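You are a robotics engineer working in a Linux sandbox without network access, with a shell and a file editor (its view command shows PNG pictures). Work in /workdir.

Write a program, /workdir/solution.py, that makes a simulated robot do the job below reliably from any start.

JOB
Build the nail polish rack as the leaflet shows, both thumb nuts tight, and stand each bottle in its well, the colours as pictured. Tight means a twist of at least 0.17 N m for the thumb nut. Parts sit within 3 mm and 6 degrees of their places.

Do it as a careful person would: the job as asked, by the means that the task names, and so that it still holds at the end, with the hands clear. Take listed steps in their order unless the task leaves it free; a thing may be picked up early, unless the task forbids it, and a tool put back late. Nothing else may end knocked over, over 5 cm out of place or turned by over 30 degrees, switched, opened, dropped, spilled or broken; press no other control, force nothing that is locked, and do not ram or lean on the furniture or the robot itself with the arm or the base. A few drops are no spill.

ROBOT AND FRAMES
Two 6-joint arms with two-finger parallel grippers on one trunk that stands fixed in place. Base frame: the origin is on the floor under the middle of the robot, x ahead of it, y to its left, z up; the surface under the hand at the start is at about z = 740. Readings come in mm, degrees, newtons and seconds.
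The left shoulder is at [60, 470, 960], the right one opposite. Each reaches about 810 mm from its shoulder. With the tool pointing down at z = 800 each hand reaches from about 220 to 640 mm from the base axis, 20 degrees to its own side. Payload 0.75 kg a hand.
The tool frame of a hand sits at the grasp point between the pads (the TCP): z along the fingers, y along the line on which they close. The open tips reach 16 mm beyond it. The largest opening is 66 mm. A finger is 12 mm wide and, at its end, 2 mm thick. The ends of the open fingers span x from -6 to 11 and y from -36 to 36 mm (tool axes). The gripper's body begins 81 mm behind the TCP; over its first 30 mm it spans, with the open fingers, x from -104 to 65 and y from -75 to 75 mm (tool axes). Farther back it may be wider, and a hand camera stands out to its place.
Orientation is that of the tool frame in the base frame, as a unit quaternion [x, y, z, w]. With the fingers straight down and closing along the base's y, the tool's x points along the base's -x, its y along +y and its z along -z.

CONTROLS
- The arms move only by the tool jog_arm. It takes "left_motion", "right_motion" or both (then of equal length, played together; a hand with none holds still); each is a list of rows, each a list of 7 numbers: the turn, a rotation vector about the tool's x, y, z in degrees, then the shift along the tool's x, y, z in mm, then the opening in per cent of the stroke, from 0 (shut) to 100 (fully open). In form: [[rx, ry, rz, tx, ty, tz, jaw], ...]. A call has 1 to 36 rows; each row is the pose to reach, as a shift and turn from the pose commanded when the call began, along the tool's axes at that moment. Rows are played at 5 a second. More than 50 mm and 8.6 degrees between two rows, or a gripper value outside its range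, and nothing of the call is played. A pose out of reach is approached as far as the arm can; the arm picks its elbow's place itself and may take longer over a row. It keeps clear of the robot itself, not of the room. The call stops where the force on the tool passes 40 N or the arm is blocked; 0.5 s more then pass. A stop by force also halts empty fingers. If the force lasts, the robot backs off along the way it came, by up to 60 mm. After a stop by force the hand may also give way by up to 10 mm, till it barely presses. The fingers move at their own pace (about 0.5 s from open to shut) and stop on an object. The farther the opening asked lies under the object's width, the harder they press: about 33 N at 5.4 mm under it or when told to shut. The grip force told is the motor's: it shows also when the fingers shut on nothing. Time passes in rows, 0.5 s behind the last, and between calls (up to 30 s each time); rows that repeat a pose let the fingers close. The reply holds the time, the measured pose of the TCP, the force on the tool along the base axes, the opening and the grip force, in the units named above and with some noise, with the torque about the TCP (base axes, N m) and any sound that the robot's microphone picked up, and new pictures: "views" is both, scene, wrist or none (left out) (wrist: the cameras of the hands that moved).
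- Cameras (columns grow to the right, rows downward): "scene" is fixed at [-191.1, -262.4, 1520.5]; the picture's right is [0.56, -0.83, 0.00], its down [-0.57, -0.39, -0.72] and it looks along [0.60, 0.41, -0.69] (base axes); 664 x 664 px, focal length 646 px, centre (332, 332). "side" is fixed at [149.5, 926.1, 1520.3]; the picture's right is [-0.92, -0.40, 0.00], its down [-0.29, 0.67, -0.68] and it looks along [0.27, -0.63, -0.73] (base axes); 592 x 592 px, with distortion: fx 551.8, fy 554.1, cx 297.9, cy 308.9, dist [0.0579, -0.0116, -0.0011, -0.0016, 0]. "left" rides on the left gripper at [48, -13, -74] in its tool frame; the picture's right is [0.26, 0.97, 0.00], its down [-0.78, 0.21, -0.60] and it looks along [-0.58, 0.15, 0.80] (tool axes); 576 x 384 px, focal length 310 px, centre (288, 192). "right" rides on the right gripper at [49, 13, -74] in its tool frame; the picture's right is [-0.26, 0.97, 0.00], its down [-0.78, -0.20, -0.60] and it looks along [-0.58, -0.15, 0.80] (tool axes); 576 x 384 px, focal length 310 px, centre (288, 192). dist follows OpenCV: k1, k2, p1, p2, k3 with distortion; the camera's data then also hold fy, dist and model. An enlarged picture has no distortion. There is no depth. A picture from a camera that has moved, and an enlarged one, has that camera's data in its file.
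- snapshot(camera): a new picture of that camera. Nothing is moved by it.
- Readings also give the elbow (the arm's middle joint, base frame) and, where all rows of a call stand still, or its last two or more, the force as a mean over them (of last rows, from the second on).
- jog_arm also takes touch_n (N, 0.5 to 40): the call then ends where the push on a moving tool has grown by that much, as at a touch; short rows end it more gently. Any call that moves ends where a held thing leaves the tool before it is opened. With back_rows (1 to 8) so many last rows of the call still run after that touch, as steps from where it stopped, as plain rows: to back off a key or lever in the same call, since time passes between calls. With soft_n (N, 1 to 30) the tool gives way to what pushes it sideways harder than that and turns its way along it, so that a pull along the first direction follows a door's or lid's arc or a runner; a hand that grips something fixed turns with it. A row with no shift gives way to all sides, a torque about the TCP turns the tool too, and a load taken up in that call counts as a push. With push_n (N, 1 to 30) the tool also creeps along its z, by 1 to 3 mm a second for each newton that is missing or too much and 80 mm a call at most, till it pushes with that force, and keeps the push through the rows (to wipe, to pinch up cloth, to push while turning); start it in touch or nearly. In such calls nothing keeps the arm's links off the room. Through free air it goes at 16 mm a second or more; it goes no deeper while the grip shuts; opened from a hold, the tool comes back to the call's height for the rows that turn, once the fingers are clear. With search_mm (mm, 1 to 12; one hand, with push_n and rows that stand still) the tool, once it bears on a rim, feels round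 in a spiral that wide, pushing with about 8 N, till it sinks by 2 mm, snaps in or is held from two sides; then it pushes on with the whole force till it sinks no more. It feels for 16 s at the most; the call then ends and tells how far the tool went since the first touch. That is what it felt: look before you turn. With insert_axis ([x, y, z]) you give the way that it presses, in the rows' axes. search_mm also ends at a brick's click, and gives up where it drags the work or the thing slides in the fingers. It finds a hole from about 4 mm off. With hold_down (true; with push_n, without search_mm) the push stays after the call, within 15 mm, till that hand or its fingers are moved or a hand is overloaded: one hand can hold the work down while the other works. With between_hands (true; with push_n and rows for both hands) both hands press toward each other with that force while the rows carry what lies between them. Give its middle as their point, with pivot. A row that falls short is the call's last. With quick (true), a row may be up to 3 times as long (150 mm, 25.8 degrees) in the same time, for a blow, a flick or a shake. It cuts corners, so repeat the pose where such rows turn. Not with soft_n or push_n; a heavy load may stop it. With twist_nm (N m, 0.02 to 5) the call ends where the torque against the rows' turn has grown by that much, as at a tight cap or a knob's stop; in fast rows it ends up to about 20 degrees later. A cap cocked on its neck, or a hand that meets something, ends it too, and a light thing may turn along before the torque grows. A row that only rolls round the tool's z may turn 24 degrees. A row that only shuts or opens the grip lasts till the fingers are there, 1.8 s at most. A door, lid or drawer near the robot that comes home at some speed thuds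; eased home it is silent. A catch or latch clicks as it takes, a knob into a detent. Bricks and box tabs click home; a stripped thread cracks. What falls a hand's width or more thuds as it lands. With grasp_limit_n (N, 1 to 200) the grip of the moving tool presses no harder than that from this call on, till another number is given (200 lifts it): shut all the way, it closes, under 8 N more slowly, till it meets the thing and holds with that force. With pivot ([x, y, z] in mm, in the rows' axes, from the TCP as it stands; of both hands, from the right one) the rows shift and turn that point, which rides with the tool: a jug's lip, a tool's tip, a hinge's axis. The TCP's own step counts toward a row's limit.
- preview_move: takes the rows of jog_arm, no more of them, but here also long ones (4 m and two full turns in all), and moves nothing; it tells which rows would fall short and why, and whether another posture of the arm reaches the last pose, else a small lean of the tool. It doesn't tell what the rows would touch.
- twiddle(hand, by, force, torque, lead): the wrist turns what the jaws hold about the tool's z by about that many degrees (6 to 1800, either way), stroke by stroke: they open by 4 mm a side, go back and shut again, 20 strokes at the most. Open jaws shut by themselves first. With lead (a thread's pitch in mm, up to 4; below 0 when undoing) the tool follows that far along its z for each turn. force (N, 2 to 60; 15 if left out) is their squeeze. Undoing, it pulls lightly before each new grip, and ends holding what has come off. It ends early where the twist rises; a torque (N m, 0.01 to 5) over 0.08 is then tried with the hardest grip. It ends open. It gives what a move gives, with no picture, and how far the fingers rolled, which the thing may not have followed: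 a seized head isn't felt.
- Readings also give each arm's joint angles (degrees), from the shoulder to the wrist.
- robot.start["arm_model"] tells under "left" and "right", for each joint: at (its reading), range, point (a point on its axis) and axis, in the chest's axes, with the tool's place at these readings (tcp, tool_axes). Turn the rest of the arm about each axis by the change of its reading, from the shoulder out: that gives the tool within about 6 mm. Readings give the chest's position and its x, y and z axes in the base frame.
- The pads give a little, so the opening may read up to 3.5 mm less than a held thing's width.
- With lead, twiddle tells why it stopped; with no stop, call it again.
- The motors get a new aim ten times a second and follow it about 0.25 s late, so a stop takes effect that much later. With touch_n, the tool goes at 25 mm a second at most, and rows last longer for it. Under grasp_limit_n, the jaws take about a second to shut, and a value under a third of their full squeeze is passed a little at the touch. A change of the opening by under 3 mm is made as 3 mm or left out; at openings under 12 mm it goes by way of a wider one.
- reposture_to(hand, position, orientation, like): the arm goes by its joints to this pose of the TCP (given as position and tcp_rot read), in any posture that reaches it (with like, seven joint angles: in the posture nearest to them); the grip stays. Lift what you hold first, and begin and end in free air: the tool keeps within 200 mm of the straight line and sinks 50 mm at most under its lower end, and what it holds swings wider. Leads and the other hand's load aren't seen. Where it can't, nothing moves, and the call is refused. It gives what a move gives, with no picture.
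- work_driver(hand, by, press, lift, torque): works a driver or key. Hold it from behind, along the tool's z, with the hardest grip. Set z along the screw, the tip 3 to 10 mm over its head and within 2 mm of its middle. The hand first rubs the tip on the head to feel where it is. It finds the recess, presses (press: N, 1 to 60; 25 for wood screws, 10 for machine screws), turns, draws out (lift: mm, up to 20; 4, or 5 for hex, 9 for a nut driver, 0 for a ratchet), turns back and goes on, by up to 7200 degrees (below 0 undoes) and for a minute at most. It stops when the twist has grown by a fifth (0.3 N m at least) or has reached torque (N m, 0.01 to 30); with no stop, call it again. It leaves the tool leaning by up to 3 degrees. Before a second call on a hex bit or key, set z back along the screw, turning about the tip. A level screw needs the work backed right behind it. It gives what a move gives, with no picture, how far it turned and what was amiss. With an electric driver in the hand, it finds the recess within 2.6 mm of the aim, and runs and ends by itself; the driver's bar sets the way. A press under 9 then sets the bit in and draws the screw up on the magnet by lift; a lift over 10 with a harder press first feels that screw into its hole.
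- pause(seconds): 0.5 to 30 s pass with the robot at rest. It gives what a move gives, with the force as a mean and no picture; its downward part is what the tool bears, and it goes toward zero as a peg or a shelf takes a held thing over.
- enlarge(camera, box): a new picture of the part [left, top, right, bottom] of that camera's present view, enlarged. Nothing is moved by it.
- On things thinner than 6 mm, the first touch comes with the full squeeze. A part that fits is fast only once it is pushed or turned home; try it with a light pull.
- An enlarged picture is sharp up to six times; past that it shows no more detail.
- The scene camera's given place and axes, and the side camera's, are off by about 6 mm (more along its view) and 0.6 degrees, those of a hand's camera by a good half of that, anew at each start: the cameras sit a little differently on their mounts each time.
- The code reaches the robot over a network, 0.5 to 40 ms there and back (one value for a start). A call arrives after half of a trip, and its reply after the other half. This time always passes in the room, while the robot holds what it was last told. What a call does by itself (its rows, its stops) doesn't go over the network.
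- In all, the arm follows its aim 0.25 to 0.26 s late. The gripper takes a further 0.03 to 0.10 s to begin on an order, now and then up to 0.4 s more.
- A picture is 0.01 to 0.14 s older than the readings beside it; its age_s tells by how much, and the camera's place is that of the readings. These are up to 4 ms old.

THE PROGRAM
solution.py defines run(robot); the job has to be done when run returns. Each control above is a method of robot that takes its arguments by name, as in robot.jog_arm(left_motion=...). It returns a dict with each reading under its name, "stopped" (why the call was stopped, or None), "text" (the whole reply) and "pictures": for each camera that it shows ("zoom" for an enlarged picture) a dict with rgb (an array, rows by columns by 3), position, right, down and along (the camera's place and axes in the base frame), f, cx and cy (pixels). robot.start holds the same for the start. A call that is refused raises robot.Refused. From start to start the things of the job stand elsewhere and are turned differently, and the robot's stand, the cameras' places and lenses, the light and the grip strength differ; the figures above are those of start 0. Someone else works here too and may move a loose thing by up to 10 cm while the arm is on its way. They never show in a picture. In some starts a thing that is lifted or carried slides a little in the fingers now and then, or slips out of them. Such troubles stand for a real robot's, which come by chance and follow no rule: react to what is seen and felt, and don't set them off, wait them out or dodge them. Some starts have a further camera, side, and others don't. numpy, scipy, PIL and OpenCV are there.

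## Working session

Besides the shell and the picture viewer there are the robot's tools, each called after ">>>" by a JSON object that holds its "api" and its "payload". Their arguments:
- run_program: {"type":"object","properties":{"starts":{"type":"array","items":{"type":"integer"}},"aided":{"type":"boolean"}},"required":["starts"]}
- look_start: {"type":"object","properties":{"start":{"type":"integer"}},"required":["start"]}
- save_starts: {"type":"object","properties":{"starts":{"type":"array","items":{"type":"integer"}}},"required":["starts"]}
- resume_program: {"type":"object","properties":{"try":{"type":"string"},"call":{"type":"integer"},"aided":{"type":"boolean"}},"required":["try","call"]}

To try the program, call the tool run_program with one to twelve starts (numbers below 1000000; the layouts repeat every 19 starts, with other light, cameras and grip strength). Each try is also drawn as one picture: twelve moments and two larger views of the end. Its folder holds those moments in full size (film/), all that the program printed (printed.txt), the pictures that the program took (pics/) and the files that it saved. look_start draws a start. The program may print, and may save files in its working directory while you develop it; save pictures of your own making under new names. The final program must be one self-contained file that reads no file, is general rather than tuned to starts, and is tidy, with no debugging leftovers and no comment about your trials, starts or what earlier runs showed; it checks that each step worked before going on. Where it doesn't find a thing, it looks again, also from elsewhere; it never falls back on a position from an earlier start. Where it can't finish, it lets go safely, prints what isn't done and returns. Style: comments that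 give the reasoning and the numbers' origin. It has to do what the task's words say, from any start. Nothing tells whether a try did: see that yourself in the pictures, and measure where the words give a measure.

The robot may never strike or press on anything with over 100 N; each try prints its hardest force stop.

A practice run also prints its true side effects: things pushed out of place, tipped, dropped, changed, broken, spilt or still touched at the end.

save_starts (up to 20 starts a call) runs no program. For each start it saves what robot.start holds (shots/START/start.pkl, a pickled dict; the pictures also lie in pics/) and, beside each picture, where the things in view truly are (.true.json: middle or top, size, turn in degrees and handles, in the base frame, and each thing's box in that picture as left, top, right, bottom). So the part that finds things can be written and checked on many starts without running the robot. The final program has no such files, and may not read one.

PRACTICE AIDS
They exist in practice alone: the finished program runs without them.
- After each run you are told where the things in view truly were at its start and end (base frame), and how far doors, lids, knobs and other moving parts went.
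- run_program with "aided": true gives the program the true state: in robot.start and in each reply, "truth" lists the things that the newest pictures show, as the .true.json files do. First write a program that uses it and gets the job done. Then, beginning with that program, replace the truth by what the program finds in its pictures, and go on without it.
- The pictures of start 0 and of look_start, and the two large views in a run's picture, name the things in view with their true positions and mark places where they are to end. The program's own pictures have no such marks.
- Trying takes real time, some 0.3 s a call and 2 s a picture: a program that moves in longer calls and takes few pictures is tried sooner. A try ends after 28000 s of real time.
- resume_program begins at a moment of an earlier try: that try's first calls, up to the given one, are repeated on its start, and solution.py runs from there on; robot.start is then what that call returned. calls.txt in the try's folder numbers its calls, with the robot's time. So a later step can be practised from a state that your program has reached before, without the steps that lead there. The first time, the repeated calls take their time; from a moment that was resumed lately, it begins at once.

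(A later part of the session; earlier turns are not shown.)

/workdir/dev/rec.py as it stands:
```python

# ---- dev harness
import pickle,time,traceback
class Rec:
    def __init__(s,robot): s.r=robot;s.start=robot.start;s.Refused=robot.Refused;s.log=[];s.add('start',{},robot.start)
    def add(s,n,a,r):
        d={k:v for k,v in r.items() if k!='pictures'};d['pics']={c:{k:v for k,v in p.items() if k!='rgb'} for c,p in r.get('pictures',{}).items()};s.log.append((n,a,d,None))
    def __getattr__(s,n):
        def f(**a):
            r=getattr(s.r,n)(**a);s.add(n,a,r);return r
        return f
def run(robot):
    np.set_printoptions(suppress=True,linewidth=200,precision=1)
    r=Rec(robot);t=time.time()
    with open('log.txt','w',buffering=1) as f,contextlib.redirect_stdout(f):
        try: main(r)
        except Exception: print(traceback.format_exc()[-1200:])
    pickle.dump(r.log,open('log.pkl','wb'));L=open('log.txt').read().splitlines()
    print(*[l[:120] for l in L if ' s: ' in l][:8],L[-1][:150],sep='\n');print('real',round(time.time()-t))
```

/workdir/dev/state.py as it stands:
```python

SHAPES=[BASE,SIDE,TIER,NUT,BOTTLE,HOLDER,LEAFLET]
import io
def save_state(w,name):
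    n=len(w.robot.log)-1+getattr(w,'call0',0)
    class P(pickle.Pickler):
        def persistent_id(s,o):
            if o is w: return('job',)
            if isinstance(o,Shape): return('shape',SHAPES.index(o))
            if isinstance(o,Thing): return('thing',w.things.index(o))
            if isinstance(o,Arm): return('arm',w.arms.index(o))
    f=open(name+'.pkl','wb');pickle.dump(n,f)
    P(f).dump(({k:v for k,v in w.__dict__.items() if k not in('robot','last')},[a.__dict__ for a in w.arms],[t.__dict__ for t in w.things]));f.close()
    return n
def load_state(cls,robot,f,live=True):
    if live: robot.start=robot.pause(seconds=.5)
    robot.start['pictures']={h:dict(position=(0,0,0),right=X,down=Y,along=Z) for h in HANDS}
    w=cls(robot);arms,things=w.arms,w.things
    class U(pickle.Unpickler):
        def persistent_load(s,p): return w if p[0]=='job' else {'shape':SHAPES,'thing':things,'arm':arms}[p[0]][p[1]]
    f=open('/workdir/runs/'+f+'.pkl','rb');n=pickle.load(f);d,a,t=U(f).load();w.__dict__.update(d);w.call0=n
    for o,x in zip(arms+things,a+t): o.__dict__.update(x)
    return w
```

>>> {"api": "run_program", "payload": {"starts": [95,96,98,99,101,103,105,107,108,110,111,112], "aided": true}}

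```text
start 95: the program ran to its end; ended at 898 s after 448 calls; force stops 0; side effects: none; picture: runs/037_start95/film.png
truly, at the start (base frame, mm): rack base middle [346.0, 21.0, 751.0], turned 7.0 degrees; stepped rack side middle [362.0, 339.0, 804.0], turned -107.0 degrees; rack tier middle [432.0, 644.0, 749.0], turned 16.0 degrees; stepped rack side middle [342.0, 276.0, 804.0], turned -107.0 degrees; rack tier middle [461.0, 505.0, 749.0], turned -166.0 degrees; red nail polish middle [475.0, -173.0, 779.0], turned -106.0 degrees; pink nail polish middle [378.0, -121.0, 779.0], turned 0.0 degrees; white nail polish middle [237.0, 217.0, 779.0], turned 38.0 degrees; orange nail polish middle [336.0, -194.0, 779.0], turned 9.0 degrees; yellow nail polish middle [431.0, -241.0, 779.0], turned 22.0 degrees; green nail polish middle [595.0, -163.0, 779.0], turned 95.0 degrees; blue nail polish middle [458.0, -118.0, 779.0], turned 22.0 degrees; purple nail polish middle [538.0, -57.0, 779.0], turned 121.0 degrees; black nail polish middle [587.0, 47.0, 779.0], turned -43.0 degrees; thumb nut middle [398.0, 158.0, 746.0], turned 147.0 degrees; thumb nut middle [350.0, 159.0, 746.0], turned 74.0 degrees
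truly, at the end (base frame, mm): rack base middle [346.0, 21.0, 751.0], turned 7.0 degrees; stepped rack side middle [249.0, 31.0, 808.0], turned 7.0 degrees; rack tier middle [347.0, 19.0, 801.0], turned 7.0 degrees; stepped rack side middle [438.0, 54.0, 808.0], turned 7.0 degrees; rack tier middle [341.0, 66.0, 847.0], turned -173.0 degrees; red nail polish middle [303.0, -40.0, 791.0], turned -8.0 degrees; pink nail polish middle [353.0, -35.0, 791.0], turned -144.0 degrees; white nail polish middle [403.0, -29.0, 791.0], turned 30.0 degrees; orange nail polish middle [297.0, 12.0, 839.0], turned 46.0 degrees; yellow nail polish middle [347.0, 19.0, 839.0], turned 74.0 degrees; green nail polish middle [396.0, 25.0, 839.0], turned 147.0 degrees; blue nail polish middle [292.0, 60.0, 885.0], turned 59.0 degrees; purple nail polish middle [340.0, 66.0, 885.0], turned 158.0 degrees; black nail polish middle [391.0, 72.0, 885.0], turned -50.0 degrees; thumb nut middle [435.0, 78.0, 862.0], turned -49.0 degrees; thumb nut middle [247.0, 55.0, 862.0], turned -137.0 degrees
[448c 898s] END
real 1634

start 96: the program ran to its end; ended at 1169 s after 600 calls; force stops 0; side effects: none; picture: runs/037_start96/film.png
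truly, at the start (base frame, mm): rack base middle [419.0, 106.0, 751.0], turned -3.0 degrees; stepped rack side middle [440.0, 310.0, 804.0], turned -96.0 degrees; rack tier middle [362.0, 379.0, 749.0], turned 2.0 degrees; stepped rack side middle [433.0, 244.0, 804.0], turned -96.0 degrees; rack tier middle [475.0, 513.0, 749.0], turned -8.0 degrees; red nail polish middle [409.0, -48.0, 779.0], turned -128.0 degrees; pink nail polish middle [492.0, -123.0, 779.0], turned 110.0 degrees; white nail polish middle [236.0, 154.0, 779.0], turned 39.0 degrees; orange nail polish middle [391.0, -146.0, 779.0], turned 167.0 degrees; yellow nail polish middle [508.0, -67.0, 779.0], turned 81.0 degrees; green nail polish middle [404.0, -204.0, 779.0], turned 106.0 degrees; blue nail polish middle [323.0, -60.0, 779.0], turned 64.0 degrees; purple nail polish middle [302.0, -189.0, 779.0], turned -108.0 degrees; black nail polish middle [255.0, -368.0, 779.0], turned -159.0 degrees; thumb nut middle [263.0, 231.0, 746.0], turned -65.0 degrees; thumb nut middle [315.0, 250.0, 746.0], turned 14.0 degrees
truly, at the end (base frame, mm): rack base middle [419.0, 112.0, 751.0], turned -1.0 degrees; stepped rack side middle [324.0, 135.0, 808.0], turned -1.0 degrees; rack tier middle [420.0, 157.0, 847.0], turned -1.0 degrees; stepped rack side middle [514.0, 132.0, 808.0], turned -2.0 degrees; rack tier middle [418.0, 110.0, 801.0], turned -1.0 degrees; red nail polish middle [368.0, 56.0, 791.0], turned -115.0 degrees; pink nail polish middle [418.0, 56.0, 791.0], turned 138.0 degrees; white nail polish middle [467.0, 55.0, 791.0], turned 22.0 degrees; orange nail polish middle [369.0, 110.0, 839.0], turned 165.0 degrees; yellow nail polish middle [419.0, 109.0, 839.0], turned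 79.0 degrees; green nail polish middle [468.0, 109.0, 839.0], turned 120.0 degrees; blue nail polish middle [370.0, 158.0, 885.0], turned 77.0 degrees; purple nail polish middle [420.0, 158.0, 885.0], turned -80.0 degrees; black nail polish middle [469.0, 157.0, 885.0], turned -101.0 degrees; thumb nut middle [325.0, 159.0, 862.0], turned -133.0 degrees; thumb nut middle [515.0, 156.0, 862.0], turned -171.0 degrees
584 s: the fingers have missed the nut
[600c 1169s] END
real 1941

start 98: the program ran to its end; ended at 1320 s after 661 calls; force stops 0; side effects: none; picture: runs/037_start98/film.png
truly, at the start (base frame, mm): rack base middle [517.0, 83.0, 751.0], turned 93.0 degrees; stepped rack side middle [441.0, 339.0, 804.0], turned -83.0 degrees; rack tier middle [624.0, 585.0, 749.0], turned -159.0 degrees; stepped rack side middle [449.0, 274.0, 804.0], turned -83.0 degrees; rack tier middle [529.0, 413.0, 749.0], turned 174.0 degrees; red nail polish middle [337.0, -265.0, 779.0], turned -57.0 degrees; pink nail polish middle [483.0, -253.0, 779.0], turned -7.0 degrees; white nail polish middle [463.0, -192.0, 779.0], turned 44.0 degrees; orange nail polish middle [685.0, -181.0, 779.0], turned 119.0 degrees; yellow nail polish middle [654.0, 185.0, 779.0], turned 143.0 degrees; green nail polish middle [557.0, -285.0, 779.0], turned -150.0 degrees; blue nail polish middle [308.0, -19.0, 779.0], turned -49.0 degrees; purple nail polish middle [461.0, -128.0, 779.0], turned -85.0 degrees; black nail polish middle [647.0, 124.0, 779.0], turned -12.0 degrees; thumb nut middle [377.0, 198.0, 746.0], turned 7.0 degrees; thumb nut middle [285.0, 319.0, 746.0], turned 159.0 degrees
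truly, at the end (base frame, mm): rack base middle [344.0, 85.0, 751.0], turned 95.0 degrees; stepped rack side middle [331.0, -11.0, 808.0], turned 95.0 degrees; rack tier middle [298.0, 81.0, 847.0], turned 95.0 degrees; stepped rack side middle [314.0, 178.0, 808.0], turned 95.0 degrees; rack tier middle [346.0, 85.0, 801.0], turned 95.0 degrees; red nail polish middle [405.0, 41.0, 791.0], turned 23.0 degrees; pink nail polish middle [401.0, 90.0, 791.0], turned -16.0 degrees; white nail polish middle [397.0, 140.0, 791.0], turned 32.0 degrees; orange nail polish middle [351.0, 36.0, 839.0], turned -161.0 degrees; yellow nail polish middle [347.0, 85.0, 839.0], turned 27.0 degrees; green nail polish middle [342.0, 135.0, 839.0], turned -177.0 degrees; blue nail polish middle [303.0, 32.0, 885.0], turned -44.0 degrees; purple nail polish middle [298.0, 82.0, 885.0], turned -50.0 degrees; black nail polish middle [295.0, 131.0, 885.0], turned -52.0 degrees; thumb nut middle [290.0, 176.0, 862.0], turned 76.0 degrees; thumb nut middle [307.0, -13.0, 862.0], turned 165.0 degrees
490 s: the left arm was stopped: stopped in row 5 (left hand): the held thing left the tool; the commanded pose is now t
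[661c 1320s] END
real 2150

start 99: the program ran to its end; ended at 1144 s after 580 calls; force stops 0; side effects: none; picture: runs/037_start99/film.png
truly, at the start (base frame, mm): rack base middle [523.0, -9.0, 751.0], turned -67.0 degrees; stepped rack side middle [581.0, 346.0, 804.0], turned -103.0 degrees; rack tier middle [632.0, 426.0, 749.0], turned 178.0 degrees; stepped rack side middle [565.0, 282.0, 804.0], turned -103.0 degrees; rack tier middle [518.0, 635.0, 749.0], turned -84.0 degrees; red nail polish middle [335.0, -51.0, 779.0], turned -117.0 degrees; pink nail polish middle [249.0, -224.0, 779.0], turned 75.0 degrees; white nail polish middle [341.0, 264.0, 779.0], turned 50.0 degrees; orange nail polish middle [320.0, 69.0, 779.0], turned 140.0 degrees; yellow nail polish middle [530.0, -214.0, 779.0], turned -92.0 degrees; green nail polish middle [440.0, -207.0, 779.0], turned 2.0 degrees; blue nail polish middle [655.0, -192.0, 779.0], turned -70.0 degrees; purple nail polish middle [262.0, 97.0, 779.0], turned 79.0 degrees; black nail polish middle [446.0, -357.0, 779.0], turned 74.0 degrees; thumb nut middle [449.0, 548.0, 746.0], turned 21.0 degrees; thumb nut middle [244.0, 201.0, 746.0], turned -158.0 degrees
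truly, at the end (base frame, mm): rack base middle [395.0, 194.0, 751.0], turned -67.0 degrees; stepped rack side middle [378.0, 290.0, 808.0], turned -67.0 degrees; rack tier middle [438.0, 212.0, 847.0], turned 113.0 degrees; stepped rack side middle [452.0, 114.0, 808.0], turned -68.0 degrees; rack tier middle [392.0, 193.0, 801.0], turned 113.0 degrees; red nail polish middle [324.0, 218.0, 791.0], turned -80.0 degrees; pink nail polish middle [343.0, 171.0, 791.0], turned 8.0 degrees; white nail polish middle [363.0, 125.0, 791.0], turned 72.0 degrees; orange nail polish middle [373.0, 239.0, 839.0], turned -153.0 degrees; yellow nail polish middle [393.0, 193.0, 839.0], turned 5.0 degrees; green nail polish middle [412.0, 147.0, 839.0], turned 99.0 degrees; blue nail polish middle [418.0, 258.0, 885.0], turned -19.0 degrees; purple nail polish middle [438.0, 212.0, 885.0], turned 101.0 degrees; black nail polish middle [457.0, 165.0, 885.0], turned 141.0 degrees; thumb nut middle [400.0, 299.0, 862.0], turned -39.0 degrees; thumb nut middle [474.0, 124.0, 862.0], turned -158.0 degrees
[580c 1144s] END
real 1896

start 101: the program ran to its end; ended at 1036 s after 537 calls; force stops 0; side effects: none; picture: runs/037_start101/film.png
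truly, at the start (base frame, mm): rack base middle [439.0, 56.0, 751.0], turned 92.0 degrees; stepped rack side middle [533.0, 301.0, 804.0], turned -103.0 degrees; rack tier middle [420.0, 375.0, 749.0], turned 0.0 degrees; stepped rack side middle [518.0, 237.0, 804.0], turned -103.0 degrees; rack tier middle [586.0, 479.0, 749.0], turned -24.0 degrees; red nail polish middle [571.0, -238.0, 779.0], turned 163.0 degrees; pink nail polish middle [477.0, -170.0, 779.0], turned 19.0 degrees; white nail polish middle [564.0, -107.0, 779.0], turned -3.0 degrees; orange nail polish middle [321.0, -219.0, 779.0], turned 154.0 degrees; yellow nail polish middle [459.0, -255.0, 779.0], turned -153.0 degrees; green nail polish middle [606.0, -27.0, 779.0], turned -165.0 degrees; blue nail polish middle [579.0, -186.0, 779.0], turned -102.0 degrees; purple nail polish middle [328.0, -358.0, 779.0], turned -173.0 degrees; black nail polish middle [357.0, -115.0, 779.0], turned 130.0 degrees; thumb nut middle [355.0, 439.0, 746.0], turned -105.0 degrees; thumb nut middle [277.0, 399.0, 746.0], turned -123.0 degrees
truly, at the end (base frame, mm): rack base middle [306.0, 60.0, 751.0], turned 93.0 degrees; stepped rack side middle [289.0, -36.0, 808.0], turned 93.0 degrees; rack tier middle [308.0, 60.0, 801.0], turned -87.0 degrees; stepped rack side middle [279.0, 153.0, 808.0], turned 93.0 degrees; rack tier middle [260.0, 57.0, 847.0], turned -86.0 degrees; red nail polish middle [365.0, 13.0, 791.0], turned 121.0 degrees; pink nail polish middle [362.0, 64.0, 791.0], turned 97.0 degrees; white nail polish middle [359.0, 113.0, 791.0], turned 45.0 degrees; orange nail polish middle [311.0, 11.0, 839.0], turned 97.0 degrees; yellow nail polish middle [308.0, 59.0, 839.0],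 turned -44.0 degrees; green nail polish middle [306.0, 109.0, 839.0], turned 94.0 degrees; blue nail polish middle [264.0, 7.0, 885.0], turned -84.0 degrees; purple nail polish middle [261.0, 58.0, 885.0], turned -143.0 degrees; black nail polish middle [258.0, 107.0, 885.0], turned 164.0 degrees; thumb nut middle [255.0, 151.0, 862.0], turned 178.0 degrees; thumb nut middle [266.0, -38.0, 862.0], turned 159.0 degrees
[537c 1036s] END
real 1796

start 103: the program ran to its end; ended at 1254 s after 625 calls; force stops 0; side effects: none; picture: runs/037_start103/film.png
truly, at the start (base frame, mm): rack base middle [444.0, 66.0, 751.0], turned -91.0 degrees; stepped rack side middle [624.0, 412.0, 804.0], turned -88.0 degrees; rack tier middle [419.0, 457.0, 749.0], turned 16.0 degrees; stepped rack side middle [626.0, 346.0, 804.0], turned -88.0 degrees; rack tier middle [543.0, 649.0, 749.0], turned -141.0 degrees; red nail polish middle [316.0, -286.0, 779.0], turned 175.0 degrees; pink nail polish middle [534.0, -95.0, 779.0], turned -27.0 degrees; white nail polish middle [612.0, 196.0, 779.0], turned -10.0 degrees; orange nail polish middle [661.0, -278.0, 779.0], turned 170.0 degrees; yellow nail polish middle [530.0, -192.0, 779.0], turned -29.0 degrees; green nail polish middle [464.0, -283.0, 779.0], turned 147.0 degrees; blue nail polish middle [620.0, 27.0, 779.0], turned 135.0 degrees; purple nail polish middle [649.0, -132.0, 779.0], turned -117.0 degrees; black nail polish middle [396.0, -212.0, 779.0], turned 2.0 degrees; thumb nut middle [381.0, 300.0, 746.0], turned 139.0 degrees; thumb nut middle [475.0, 298.0, 746.0], turned 35.0 degrees
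truly, at the end (base frame, mm): rack base middle [343.0, 129.0, 751.0], turned -89.0 degrees; stepped rack side middle [367.0, 35.0, 808.0], turned -89.0 degrees; rack tier middle [341.0, 130.0, 801.0], turned -89.0 degrees; stepped rack side middle [363.0, 225.0, 808.0], turned -89.0 degrees; rack tier middle [388.0, 130.0, 847.0], turned 91.0 degrees; red nail polish middle [286.0, 178.0, 791.0], turned -139.0 degrees; pink nail polish middle [287.0, 128.0, 791.0], turned -13.0 degrees; white nail polish middle [288.0, 78.0, 791.0], turned -38.0 degrees; orange nail polish middle [339.0, 180.0, 839.0], turned -113.0 degrees; yellow nail polish middle [340.0, 129.0, 839.0], turned 32.0 degrees; green nail polish middle [342.0, 80.0, 839.0], turned 167.0 degrees; blue nail polish middle [388.0, 180.0, 885.0], turned 46.0 degrees; purple nail polish middle [389.0, 130.0, 885.0], turned -71.0 degrees; black nail polish middle [390.0, 80.0, 885.0], turned 36.0 degrees; thumb nut middle [391.0, 35.0, 862.0], turned -63.0 degrees; thumb nut middle [387.0, 225.0, 862.0], turned -21.0 degrees
178 s: the left arm was stopped: stopped in row 23 (left hand): the held thing left the tool; the commanded pose is now 
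[625c 1254s] END
real 1958

start 105: the program ran to its end; ended at 1230 s after 623 calls; force stops 0; side effects: none; picture: runs/037_start105/film.png
truly, at the start (base frame, mm): rack base middle [500.0, 87.0, 751.0], turned -166.0 degrees; stepped rack side middle [486.0, 314.0, 804.0], turned -70.0 degrees; rack tier middle [499.0, 570.0, 749.0], turned 175.0 degrees; stepped rack side middle [509.0, 252.0, 804.0], turned -70.0 degrees; rack tier middle [341.0, 424.0, 749.0], turned -10.0 degrees; red nail polish middle [392.0, -363.0, 779.0], turned 7.0 degrees; pink nail polish middle [669.0, -297.0, 779.0], turned -48.0 degrees; white nail polish middle [578.0, -101.0, 779.0], turned -141.0 degrees; orange nail polish middle [341.0, -282.0, 779.0], turned 96.0 degrees; yellow nail polish middle [250.0, -167.0, 779.0], turned 179.0 degrees; green nail polish middle [485.0, -394.0, 779.0], turned -3.0 degrees; blue nail polish middle [380.0, -145.0, 779.0], turned 46.0 degrees; purple nail polish middle [573.0, -173.0, 779.0], turned 129.0 degrees; black nail polish middle [257.0, -23.0, 779.0], turned -154.0 degrees; thumb nut middle [241.0, 265.0, 746.0], turned -31.0 degrees; thumb nut middle [286.0, 52.0, 746.0], turned 106.0 degrees
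truly, at the end (base frame, mm): rack base middle [349.0, 107.0, 751.0], turned -167.0 degrees; stepped rack side middle [447.0, 107.0, 808.0], turned -168.0 degrees; rack tier middle [359.0, 62.0, 847.0], turned -167.0 degrees; stepped rack side middle [262.0, 65.0, 808.0], turned -167.0 degrees; rack tier middle [349.0, 109.0, 801.0], turned 13.0 degrees; red nail polish middle [386.0, 172.0, 791.0], turned 64.0 degrees; pink nail polish middle [337.0, 162.0, 791.0], turned 10.0 degrees; white nail polish middle [288.0, 151.0, 791.0], turned -99.0 degrees; orange nail polish middle [398.0, 120.0, 839.0], turned 139.0 degrees; yellow nail polish middle [349.0, 109.0, 839.0], turned -154.0 degrees; green nail polish middle [300.0, 98.0, 839.0], turned 40.0 degrees; blue nail polish middle [408.0, 73.0, 885.0], turned 74.0 degrees; purple nail polish middle [360.0, 62.0, 885.0], turned 156.0 degrees; black nail polish middle [311.0, 51.0, 885.0], turned -141.0 degrees; thumb nut middle [267.0, 41.0, 862.0], turned 139.0 degrees; thumb nut middle [452.0, 84.0, 862.0], turned 111.0 degrees
[623c 1230s] END
real 2038

start 107: the program ran to its end; ended at 1098 s after 608 calls; force stops 0; side effects: none; picture: runs/037_start107/film.png
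truly, at the start (base frame, mm): rack base middle [344.0, 20.0, 751.0], turned -121.0 degrees; stepped rack side middle [410.0, 286.0, 804.0], turned -88.0 degrees; rack tier middle [301.0, 361.0, 749.0], turned 6.0 degrees; stepped rack side middle [413.0, 220.0, 804.0], turned -88.0 degrees; rack tier middle [352.0, 505.0, 749.0], turned 139.0 degrees; red nail polish middle [241.0, -311.0, 779.0], turned -41.0 degrees; pink nail polish middle [486.0, -402.0, 779.0], turned -57.0 degrees; white nail polish middle [392.0, -237.0, 779.0], turned 24.0 degrees; orange nail polish middle [238.0, -208.0, 779.0], turned -34.0 degrees; yellow nail polish middle [283.0, -436.0, 779.0], turned -107.0 degrees; green nail polish middle [342.0, -166.0, 779.0], turned -41.0 degrees; blue nail polish middle [457.0, -311.0, 779.0], turned 14.0 degrees; purple nail polish middle [683.0, -292.0, 779.0], turned 46.0 degrees; black nail polish middle [467.0, -153.0, 779.0], turned 174.0 degrees; thumb nut middle [521.0, 96.0, 746.0], turned -83.0 degrees; thumb nut middle [568.0, 246.0, 746.0], turned 145.0 degrees
truly, at the end (base frame, mm): rack base middle [338.0, 14.0, 751.0], turned -125.0 degrees; stepped rack side middle [409.0, 80.0, 808.0], turned -125.0 degrees; rack tier middle [335.0, 16.0, 801.0], turned -125.0 degrees; stepped rack side middle [302.0, -76.0, 808.0], turned -125.0 degrees; rack tier middle [375.0, -12.0, 847.0], turned 56.0 degrees; red nail polish middle [320.0, 88.0, 791.0], turned 14.0 degrees; pink nail polish middle [292.0, 47.0, 791.0], turned 59.0 degrees; white nail polish middle [263.0, 6.0, 791.0], turned 124.0 degrees; orange nail polish middle [364.0, 57.0, 839.0], turned -83.0 degrees; yellow nail polish middle [336.0, 16.0, 839.0],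 turned 9.0 degrees; green nail polish middle [307.0, -25.0, 839.0], turned 30.0 degrees; blue nail polish middle [403.0, 30.0, 885.0], turned 55.0 degrees; purple nail polish middle [375.0, -12.0, 885.0], turned 87.0 degrees; black nail polish middle [346.0, -54.0, 885.0], turned -175.0 degrees; thumb nut middle [321.0, -90.0, 862.0], turned 38.0 degrees; thumb nut middle [429.0, 67.0, 862.0], turned 104.0 degrees
688 s: the fingers have missed the nut
788 s: the purple bottle is not where it was
[608c 1098s] END
real 1930

start 108: the program ran to its end; ended at 1067 s after 527 calls; force stops 0; side effects: none; picture: runs/037_start108/film.png
truly, at the start (base frame, mm): rack base middle [443.0, 122.0, 751.0], turned -89.0 degrees; stepped rack side middle [476.0, 362.0, 804.0], turned -91.0 degrees; rack tier middle [290.0, 314.0, 749.0], turned 5.0 degrees; stepped rack side middle [475.0, 296.0, 804.0], turned -91.0 degrees; rack tier middle [385.0, 607.0, 749.0], turned 175.0 degrees; red nail polish middle [389.0, -190.0, 779.0], turned -120.0 degrees; pink nail polish middle [360.0, -58.0, 779.0], turned -163.0 degrees; white nail polish middle [230.0, -259.0, 779.0], turned -101.0 degrees; orange nail polish middle [232.0, -165.0, 779.0], turned -1.0 degrees; yellow nail polish middle [486.0, -168.0, 779.0], turned 28.0 degrees; green nail polish middle [403.0, -129.0, 779.0], turned -36.0 degrees; blue nail polish middle [345.0, -282.0, 779.0], turned -160.0 degrees; purple nail polish middle [410.0, -58.0, 779.0], turned 103.0 degrees; black nail polish middle [471.0, -231.0, 779.0], turned 3.0 degrees; thumb nut middle [239.0, -47.0, 746.0], turned -34.0 degrees; thumb nut middle [297.0, 55.0, 746.0], turned -151.0 degrees
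truly, at the end (base frame, mm): rack base middle [312.0, 111.0, 751.0], turned -87.0 degrees; stepped rack side middle [329.0, 207.0, 808.0], turned -87.0 degrees; rack tier middle [358.0, 113.0, 847.0], turned -87.0 degrees; stepped rack side middle [339.0, 18.0, 808.0], turned -87.0 degrees; rack tier middle [309.0, 111.0, 801.0], turned 93.0 degrees; red nail polish middle [253.0, 159.0, 791.0], turned -102.0 degrees; pink nail polish middle [256.0, 109.0, 791.0], turned -160.0 degrees; white nail polish middle [259.0, 58.0, 791.0], turned 22.0 degrees; orange nail polish middle [307.0, 160.0, 839.0], turned 31.0 degrees; yellow nail polish middle [310.0, 112.0, 839.0], turned 60.0 degrees; green nail polish middle [312.0, 61.0, 839.0], turned -48.0 degrees; blue nail polish middle [356.0, 164.0, 885.0], turned -113.0 degrees; purple nail polish middle [358.0, 114.0, 885.0], turned 120.0 degrees; black nail polish middle [361.0, 64.0, 885.0], turned 36.0 degrees; thumb nut middle [363.0, 19.0, 862.0], turned -25.0 degrees; thumb nut middle [353.0, 208.0, 862.0], turned -156.0 degrees
[527c 1067s] END
real 1756

start 110: the program ran to its end; ended at 1080 s after 544 calls; force stops 0; side effects: none; picture: runs/037_start110/film.png
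truly, at the start (base frame, mm): rack base middle [414.0, -2.0, 751.0], turned -89.0 degrees; stepped rack side middle [552.0, 248.0, 804.0], turned -107.0 degrees; rack tier middle [396.0, 338.0, 749.0], turned 3.0 degrees; stepped rack side middle [533.0, 185.0, 804.0], turned -107.0 degrees; rack tier middle [412.0, 431.0, 749.0], turned 13.0 degrees; red nail polish middle [497.0, -219.0, 779.0], turned -30.0 degrees; pink nail polish middle [661.0, -316.0, 779.0], turned -31.0 degrees; white nail polish middle [565.0, -205.0, 779.0], turned -79.0 degrees; orange nail polish middle [268.0, -321.0, 779.0], turned 66.0 degrees; yellow nail polish middle [477.0, -371.0, 779.0], turned -41.0 degrees; green nail polish middle [551.0, -94.0, 779.0], turned -91.0 degrees; blue nail polish middle [584.0, 99.0, 779.0], turned 139.0 degrees; purple nail polish middle [275.0, -165.0, 779.0], turned -94.0 degrees; black nail polish middle [377.0, -316.0, 779.0], turned 105.0 degrees; thumb nut middle [571.0, -19.0, 746.0], turned 166.0 degrees; thumb nut middle [256.0, 86.0, 746.0], turned 95.0 degrees
truly, at the end (base frame, mm): rack base middle [308.0, 101.0, 751.0], turned -87.0 degrees; stepped rack side middle [326.0, 197.0, 808.0], turned -88.0 degrees; rack tier middle [354.0, 103.0, 847.0], turned -88.0 degrees; stepped rack side middle [334.0, 7.0, 808.0], turned -88.0 degrees; rack tier middle [306.0, 101.0, 801.0], turned -88.0 degrees; red nail polish middle [250.0, 149.0, 791.0], turned 3.0 degrees; pink nail polish middle [252.0, 99.0, 791.0], turned 16.0 degrees; white nail polish middle [254.0, 49.0, 791.0], turned -61.0 degrees; orange nail polish middle [304.0, 151.0, 839.0], turned 144.0 degrees; yellow nail polish middle [306.0, 102.0, 839.0], turned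 -7.0 degrees; green nail polish middle [309.0, 52.0, 839.0], turned -103.0 degrees; blue nail polish middle [352.0, 153.0, 885.0], turned 127.0 degrees; purple nail polish middle [354.0, 102.0, 885.0], turned -76.0 degrees; black nail polish middle [356.0, 53.0, 885.0], turned 139.0 degrees; thumb nut middle [358.0, 8.0, 862.0], turned 58.0 degrees; thumb nut middle [350.0, 198.0, 862.0], turned 62.0 degrees
[544c 1080s] END
real 1806

start 111: the program ran to its end; ended at 1189 s after 585 calls; force stops 0; side effects: none; picture: runs/037_start111/film.png
truly, at the start (base frame, mm): rack base middle [482.0, 79.0, 751.0], turned -87.0 degrees; stepped rack side middle [500.0, 298.0, 804.0], turned -90.0 degrees; rack tier middle [488.0, 368.0, 749.0], turned -5.0 degrees; stepped rack side middle [500.0, 232.0, 804.0], turned -90.0 degrees; rack tier middle [437.0, 508.0, 749.0], turned 44.0 degrees; red nail polish middle [252.0, 122.0, 779.0], turned -121.0 degrees; pink nail polish middle [490.0, -138.0, 779.0], turned -144.0 degrees; white nail polish middle [606.0, -299.0, 779.0], turned -172.0 degrees; orange nail polish middle [301.0, -129.0, 779.0], turned 168.0 degrees; yellow nail polish middle [306.0, -344.0, 779.0], turned -33.0 degrees; green nail polish middle [318.0, -34.0, 779.0], turned 27.0 degrees; blue nail polish middle [428.0, -128.0, 779.0], turned 73.0 degrees; purple nail polish middle [349.0, 84.0, 779.0], turned -159.0 degrees; black nail polish middle [493.0, -318.0, 779.0], turned 51.0 degrees; thumb nut middle [406.0, 306.0, 746.0], turned -101.0 degrees; thumb nut middle [316.0, 267.0, 746.0], turned 138.0 degrees
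truly, at the end (base frame, mm): rack base middle [305.0, 115.0, 751.0], turned -88.0 degrees; stepped rack side middle [323.0, 211.0, 808.0], turned -88.0 degrees; rack tier middle [351.0, 116.0, 847.0], turned -88.0 degrees; stepped rack side middle [331.0, 21.0, 808.0], turned -88.0 degrees; rack tier middle [303.0, 114.0, 801.0], turned -88.0 degrees; red nail polish middle [247.0, 163.0, 791.0], turned 139.0 degrees; pink nail polish middle [249.0, 113.0, 791.0], turned -109.0 degrees; white nail polish middle [251.0, 63.0, 791.0], turned -140.0 degrees; orange nail polish middle [302.0, 165.0, 839.0], turned -145.0 degrees; yellow nail polish middle [303.0, 114.0, 839.0], turned 29.0 degrees; green nail polish middle [305.0, 65.0, 839.0], turned -1.0 degrees; blue nail polish middle [350.0, 166.0, 885.0], turned 121.0 degrees; purple nail polish middle [352.0, 116.0, 885.0], turned -156.0 degrees; black nail polish middle [353.0, 67.0, 885.0], turned 97.0 degrees; thumb nut middle [347.0, 212.0, 862.0], turned 149.0 degrees; thumb nut middle [355.0, 21.0, 862.0], turned -127.0 degrees
[585c 1189s] END
real 2013

start 112: the program ran to its end; ended at 969 s after 489 calls; force stops 0; side effects: none; picture: runs/037_start112/film.png
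truly, at the start (base frame, mm): rack base middle [423.0, -54.0, 751.0], turned 83.0 degrees; stepped rack side middle [467.0, 241.0, 804.0], turned -92.0 degrees; rack tier middle [386.0, 438.0, 749.0], turned 84.0 degrees; stepped rack side middle [465.0, 175.0, 804.0], turned -92.0 degrees; rack tier middle [598.0, 316.0, 749.0], turned 74.0 degrees; red nail polish middle [357.0, -434.0, 779.0], turned 98.0 degrees; pink nail polish middle [561.0, -68.0, 779.0], turned 155.0 degrees; white nail polish middle [491.0, -216.0, 779.0], turned -3.0 degrees; orange nail polish middle [342.0, -281.0, 779.0], turned -169.0 degrees; yellow nail polish middle [432.0, -217.0, 779.0], turned 68.0 degrees; green nail polish middle [391.0, -361.0, 779.0], turned 63.0 degrees; blue nail polish middle [595.0, -327.0, 779.0], turned -36.0 degrees; purple nail polish middle [259.0, -256.0, 779.0], turned 53.0 degrees; black nail polish middle [475.0, -273.0, 779.0], turned -166.0 degrees; thumb nut middle [254.0, 182.0, 746.0], turned -154.0 degrees; thumb nut middle [482.0, 104.0, 746.0], turned -30.0 degrees
truly, at the end (base frame, mm): rack base middle [332.0, 39.0, 751.0], turned 69.0 degrees; stepped rack side middle [278.0, -42.0, 808.0], turned 69.0 degrees; rack tier middle [334.0, 38.0, 801.0], turned -111.0 degrees; stepped rack side middle [345.0, 135.0, 808.0], turned 69.0 degrees; rack tier middle [289.0, 55.0, 847.0], turned -111.0 degrees; red nail polish middle [367.0, -27.0, 791.0], turned 63.0 degrees; pink nail polish middle [385.0, 19.0, 791.0], turned -155.0 degrees; white nail polish middle [403.0, 66.0, 791.0], turned 51.0 degrees; orange nail polish middle [316.0, -9.0, 839.0], turned 140.0 degrees; yellow nail polish middle [335.0, 39.0, 839.0], turned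 -178.0 degrees; green nail polish middle [353.0, 85.0, 839.0], turned 148.0 degrees; blue nail polish middle [272.0, 9.0, 885.0], turned 18.0 degrees; purple nail polish middle [289.0, 56.0, 885.0], turned 77.0 degrees; black nail polish middle [307.0, 102.0, 885.0], turned -126.0 degrees; thumb nut middle [323.0, 143.0, 862.0], turned -47.0 degrees; thumb nut middle [256.0, -34.0, 862.0], turned -73.0 degrees
[489c 968s] END
real 1644
```

```bash
cd /workdir; ls; wc -l src/*.py; cat dev/b.sh dev/l.sh; for s in 95 96 98 99 101 103 105 107 108 110 111 112; do echo "== $s"; tail -n 2 runs/037_start$s/printed.txt | cut -c1-200; done
```

```text
__pycache__
dev
pics
runs
shots
solution.py
src
start0
     7 src/00_doc.py
   168 src/10_geometry.py
   165 src/20_shapes.py
   176 src/30_fitting.py
   184 src/40_find.py
   252 src/50_arm.py
   249 src/60_world.py
   197 src/65_looking.py
   237 src/70_handling.py
   444 src/80_job.py
     4 src/90_run.py
  2083 total
#!/bin/bash
cd /workdir; cat src/*.py dev/rec.py dev/state.py dev/full.py "$@" > solution.py; python3 -m py_compile solution.py
#!/bin/bash
# l.sh run [from-pattern [to-pattern]]
sed -n "/${2:-.}/,/${3:-^XXX}/p" /workdir/runs/$1*/log.txt | sed 's/array//g; s/np.float64//g; s/  */ /g; s/\[ /[/g' | grep -v 'stroke 0.08 1[45]. .*False' | cut -c1-${W:-130}
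== 95
[448c 898s] END
real 1634
== 96
[600c 1169s] END
real 1941
== 98
[661c 1320s] END
real 2150
== 99
[580c 1144s] END
real 1896
== 101
[537c 1036s] END
real 1796
== 103
[625c 1254s] END
real 1958
== 105
[623c 1230s] END
real 2038
== 107
[608c 1098s] END
real 1930
== 108
[527c 1067s] END
real 1756
== 110
[544c 1080s] END
real 1806
== 111
[585c 1189s] END
real 2013
== 112
[489c 968s] END
real 1644
```

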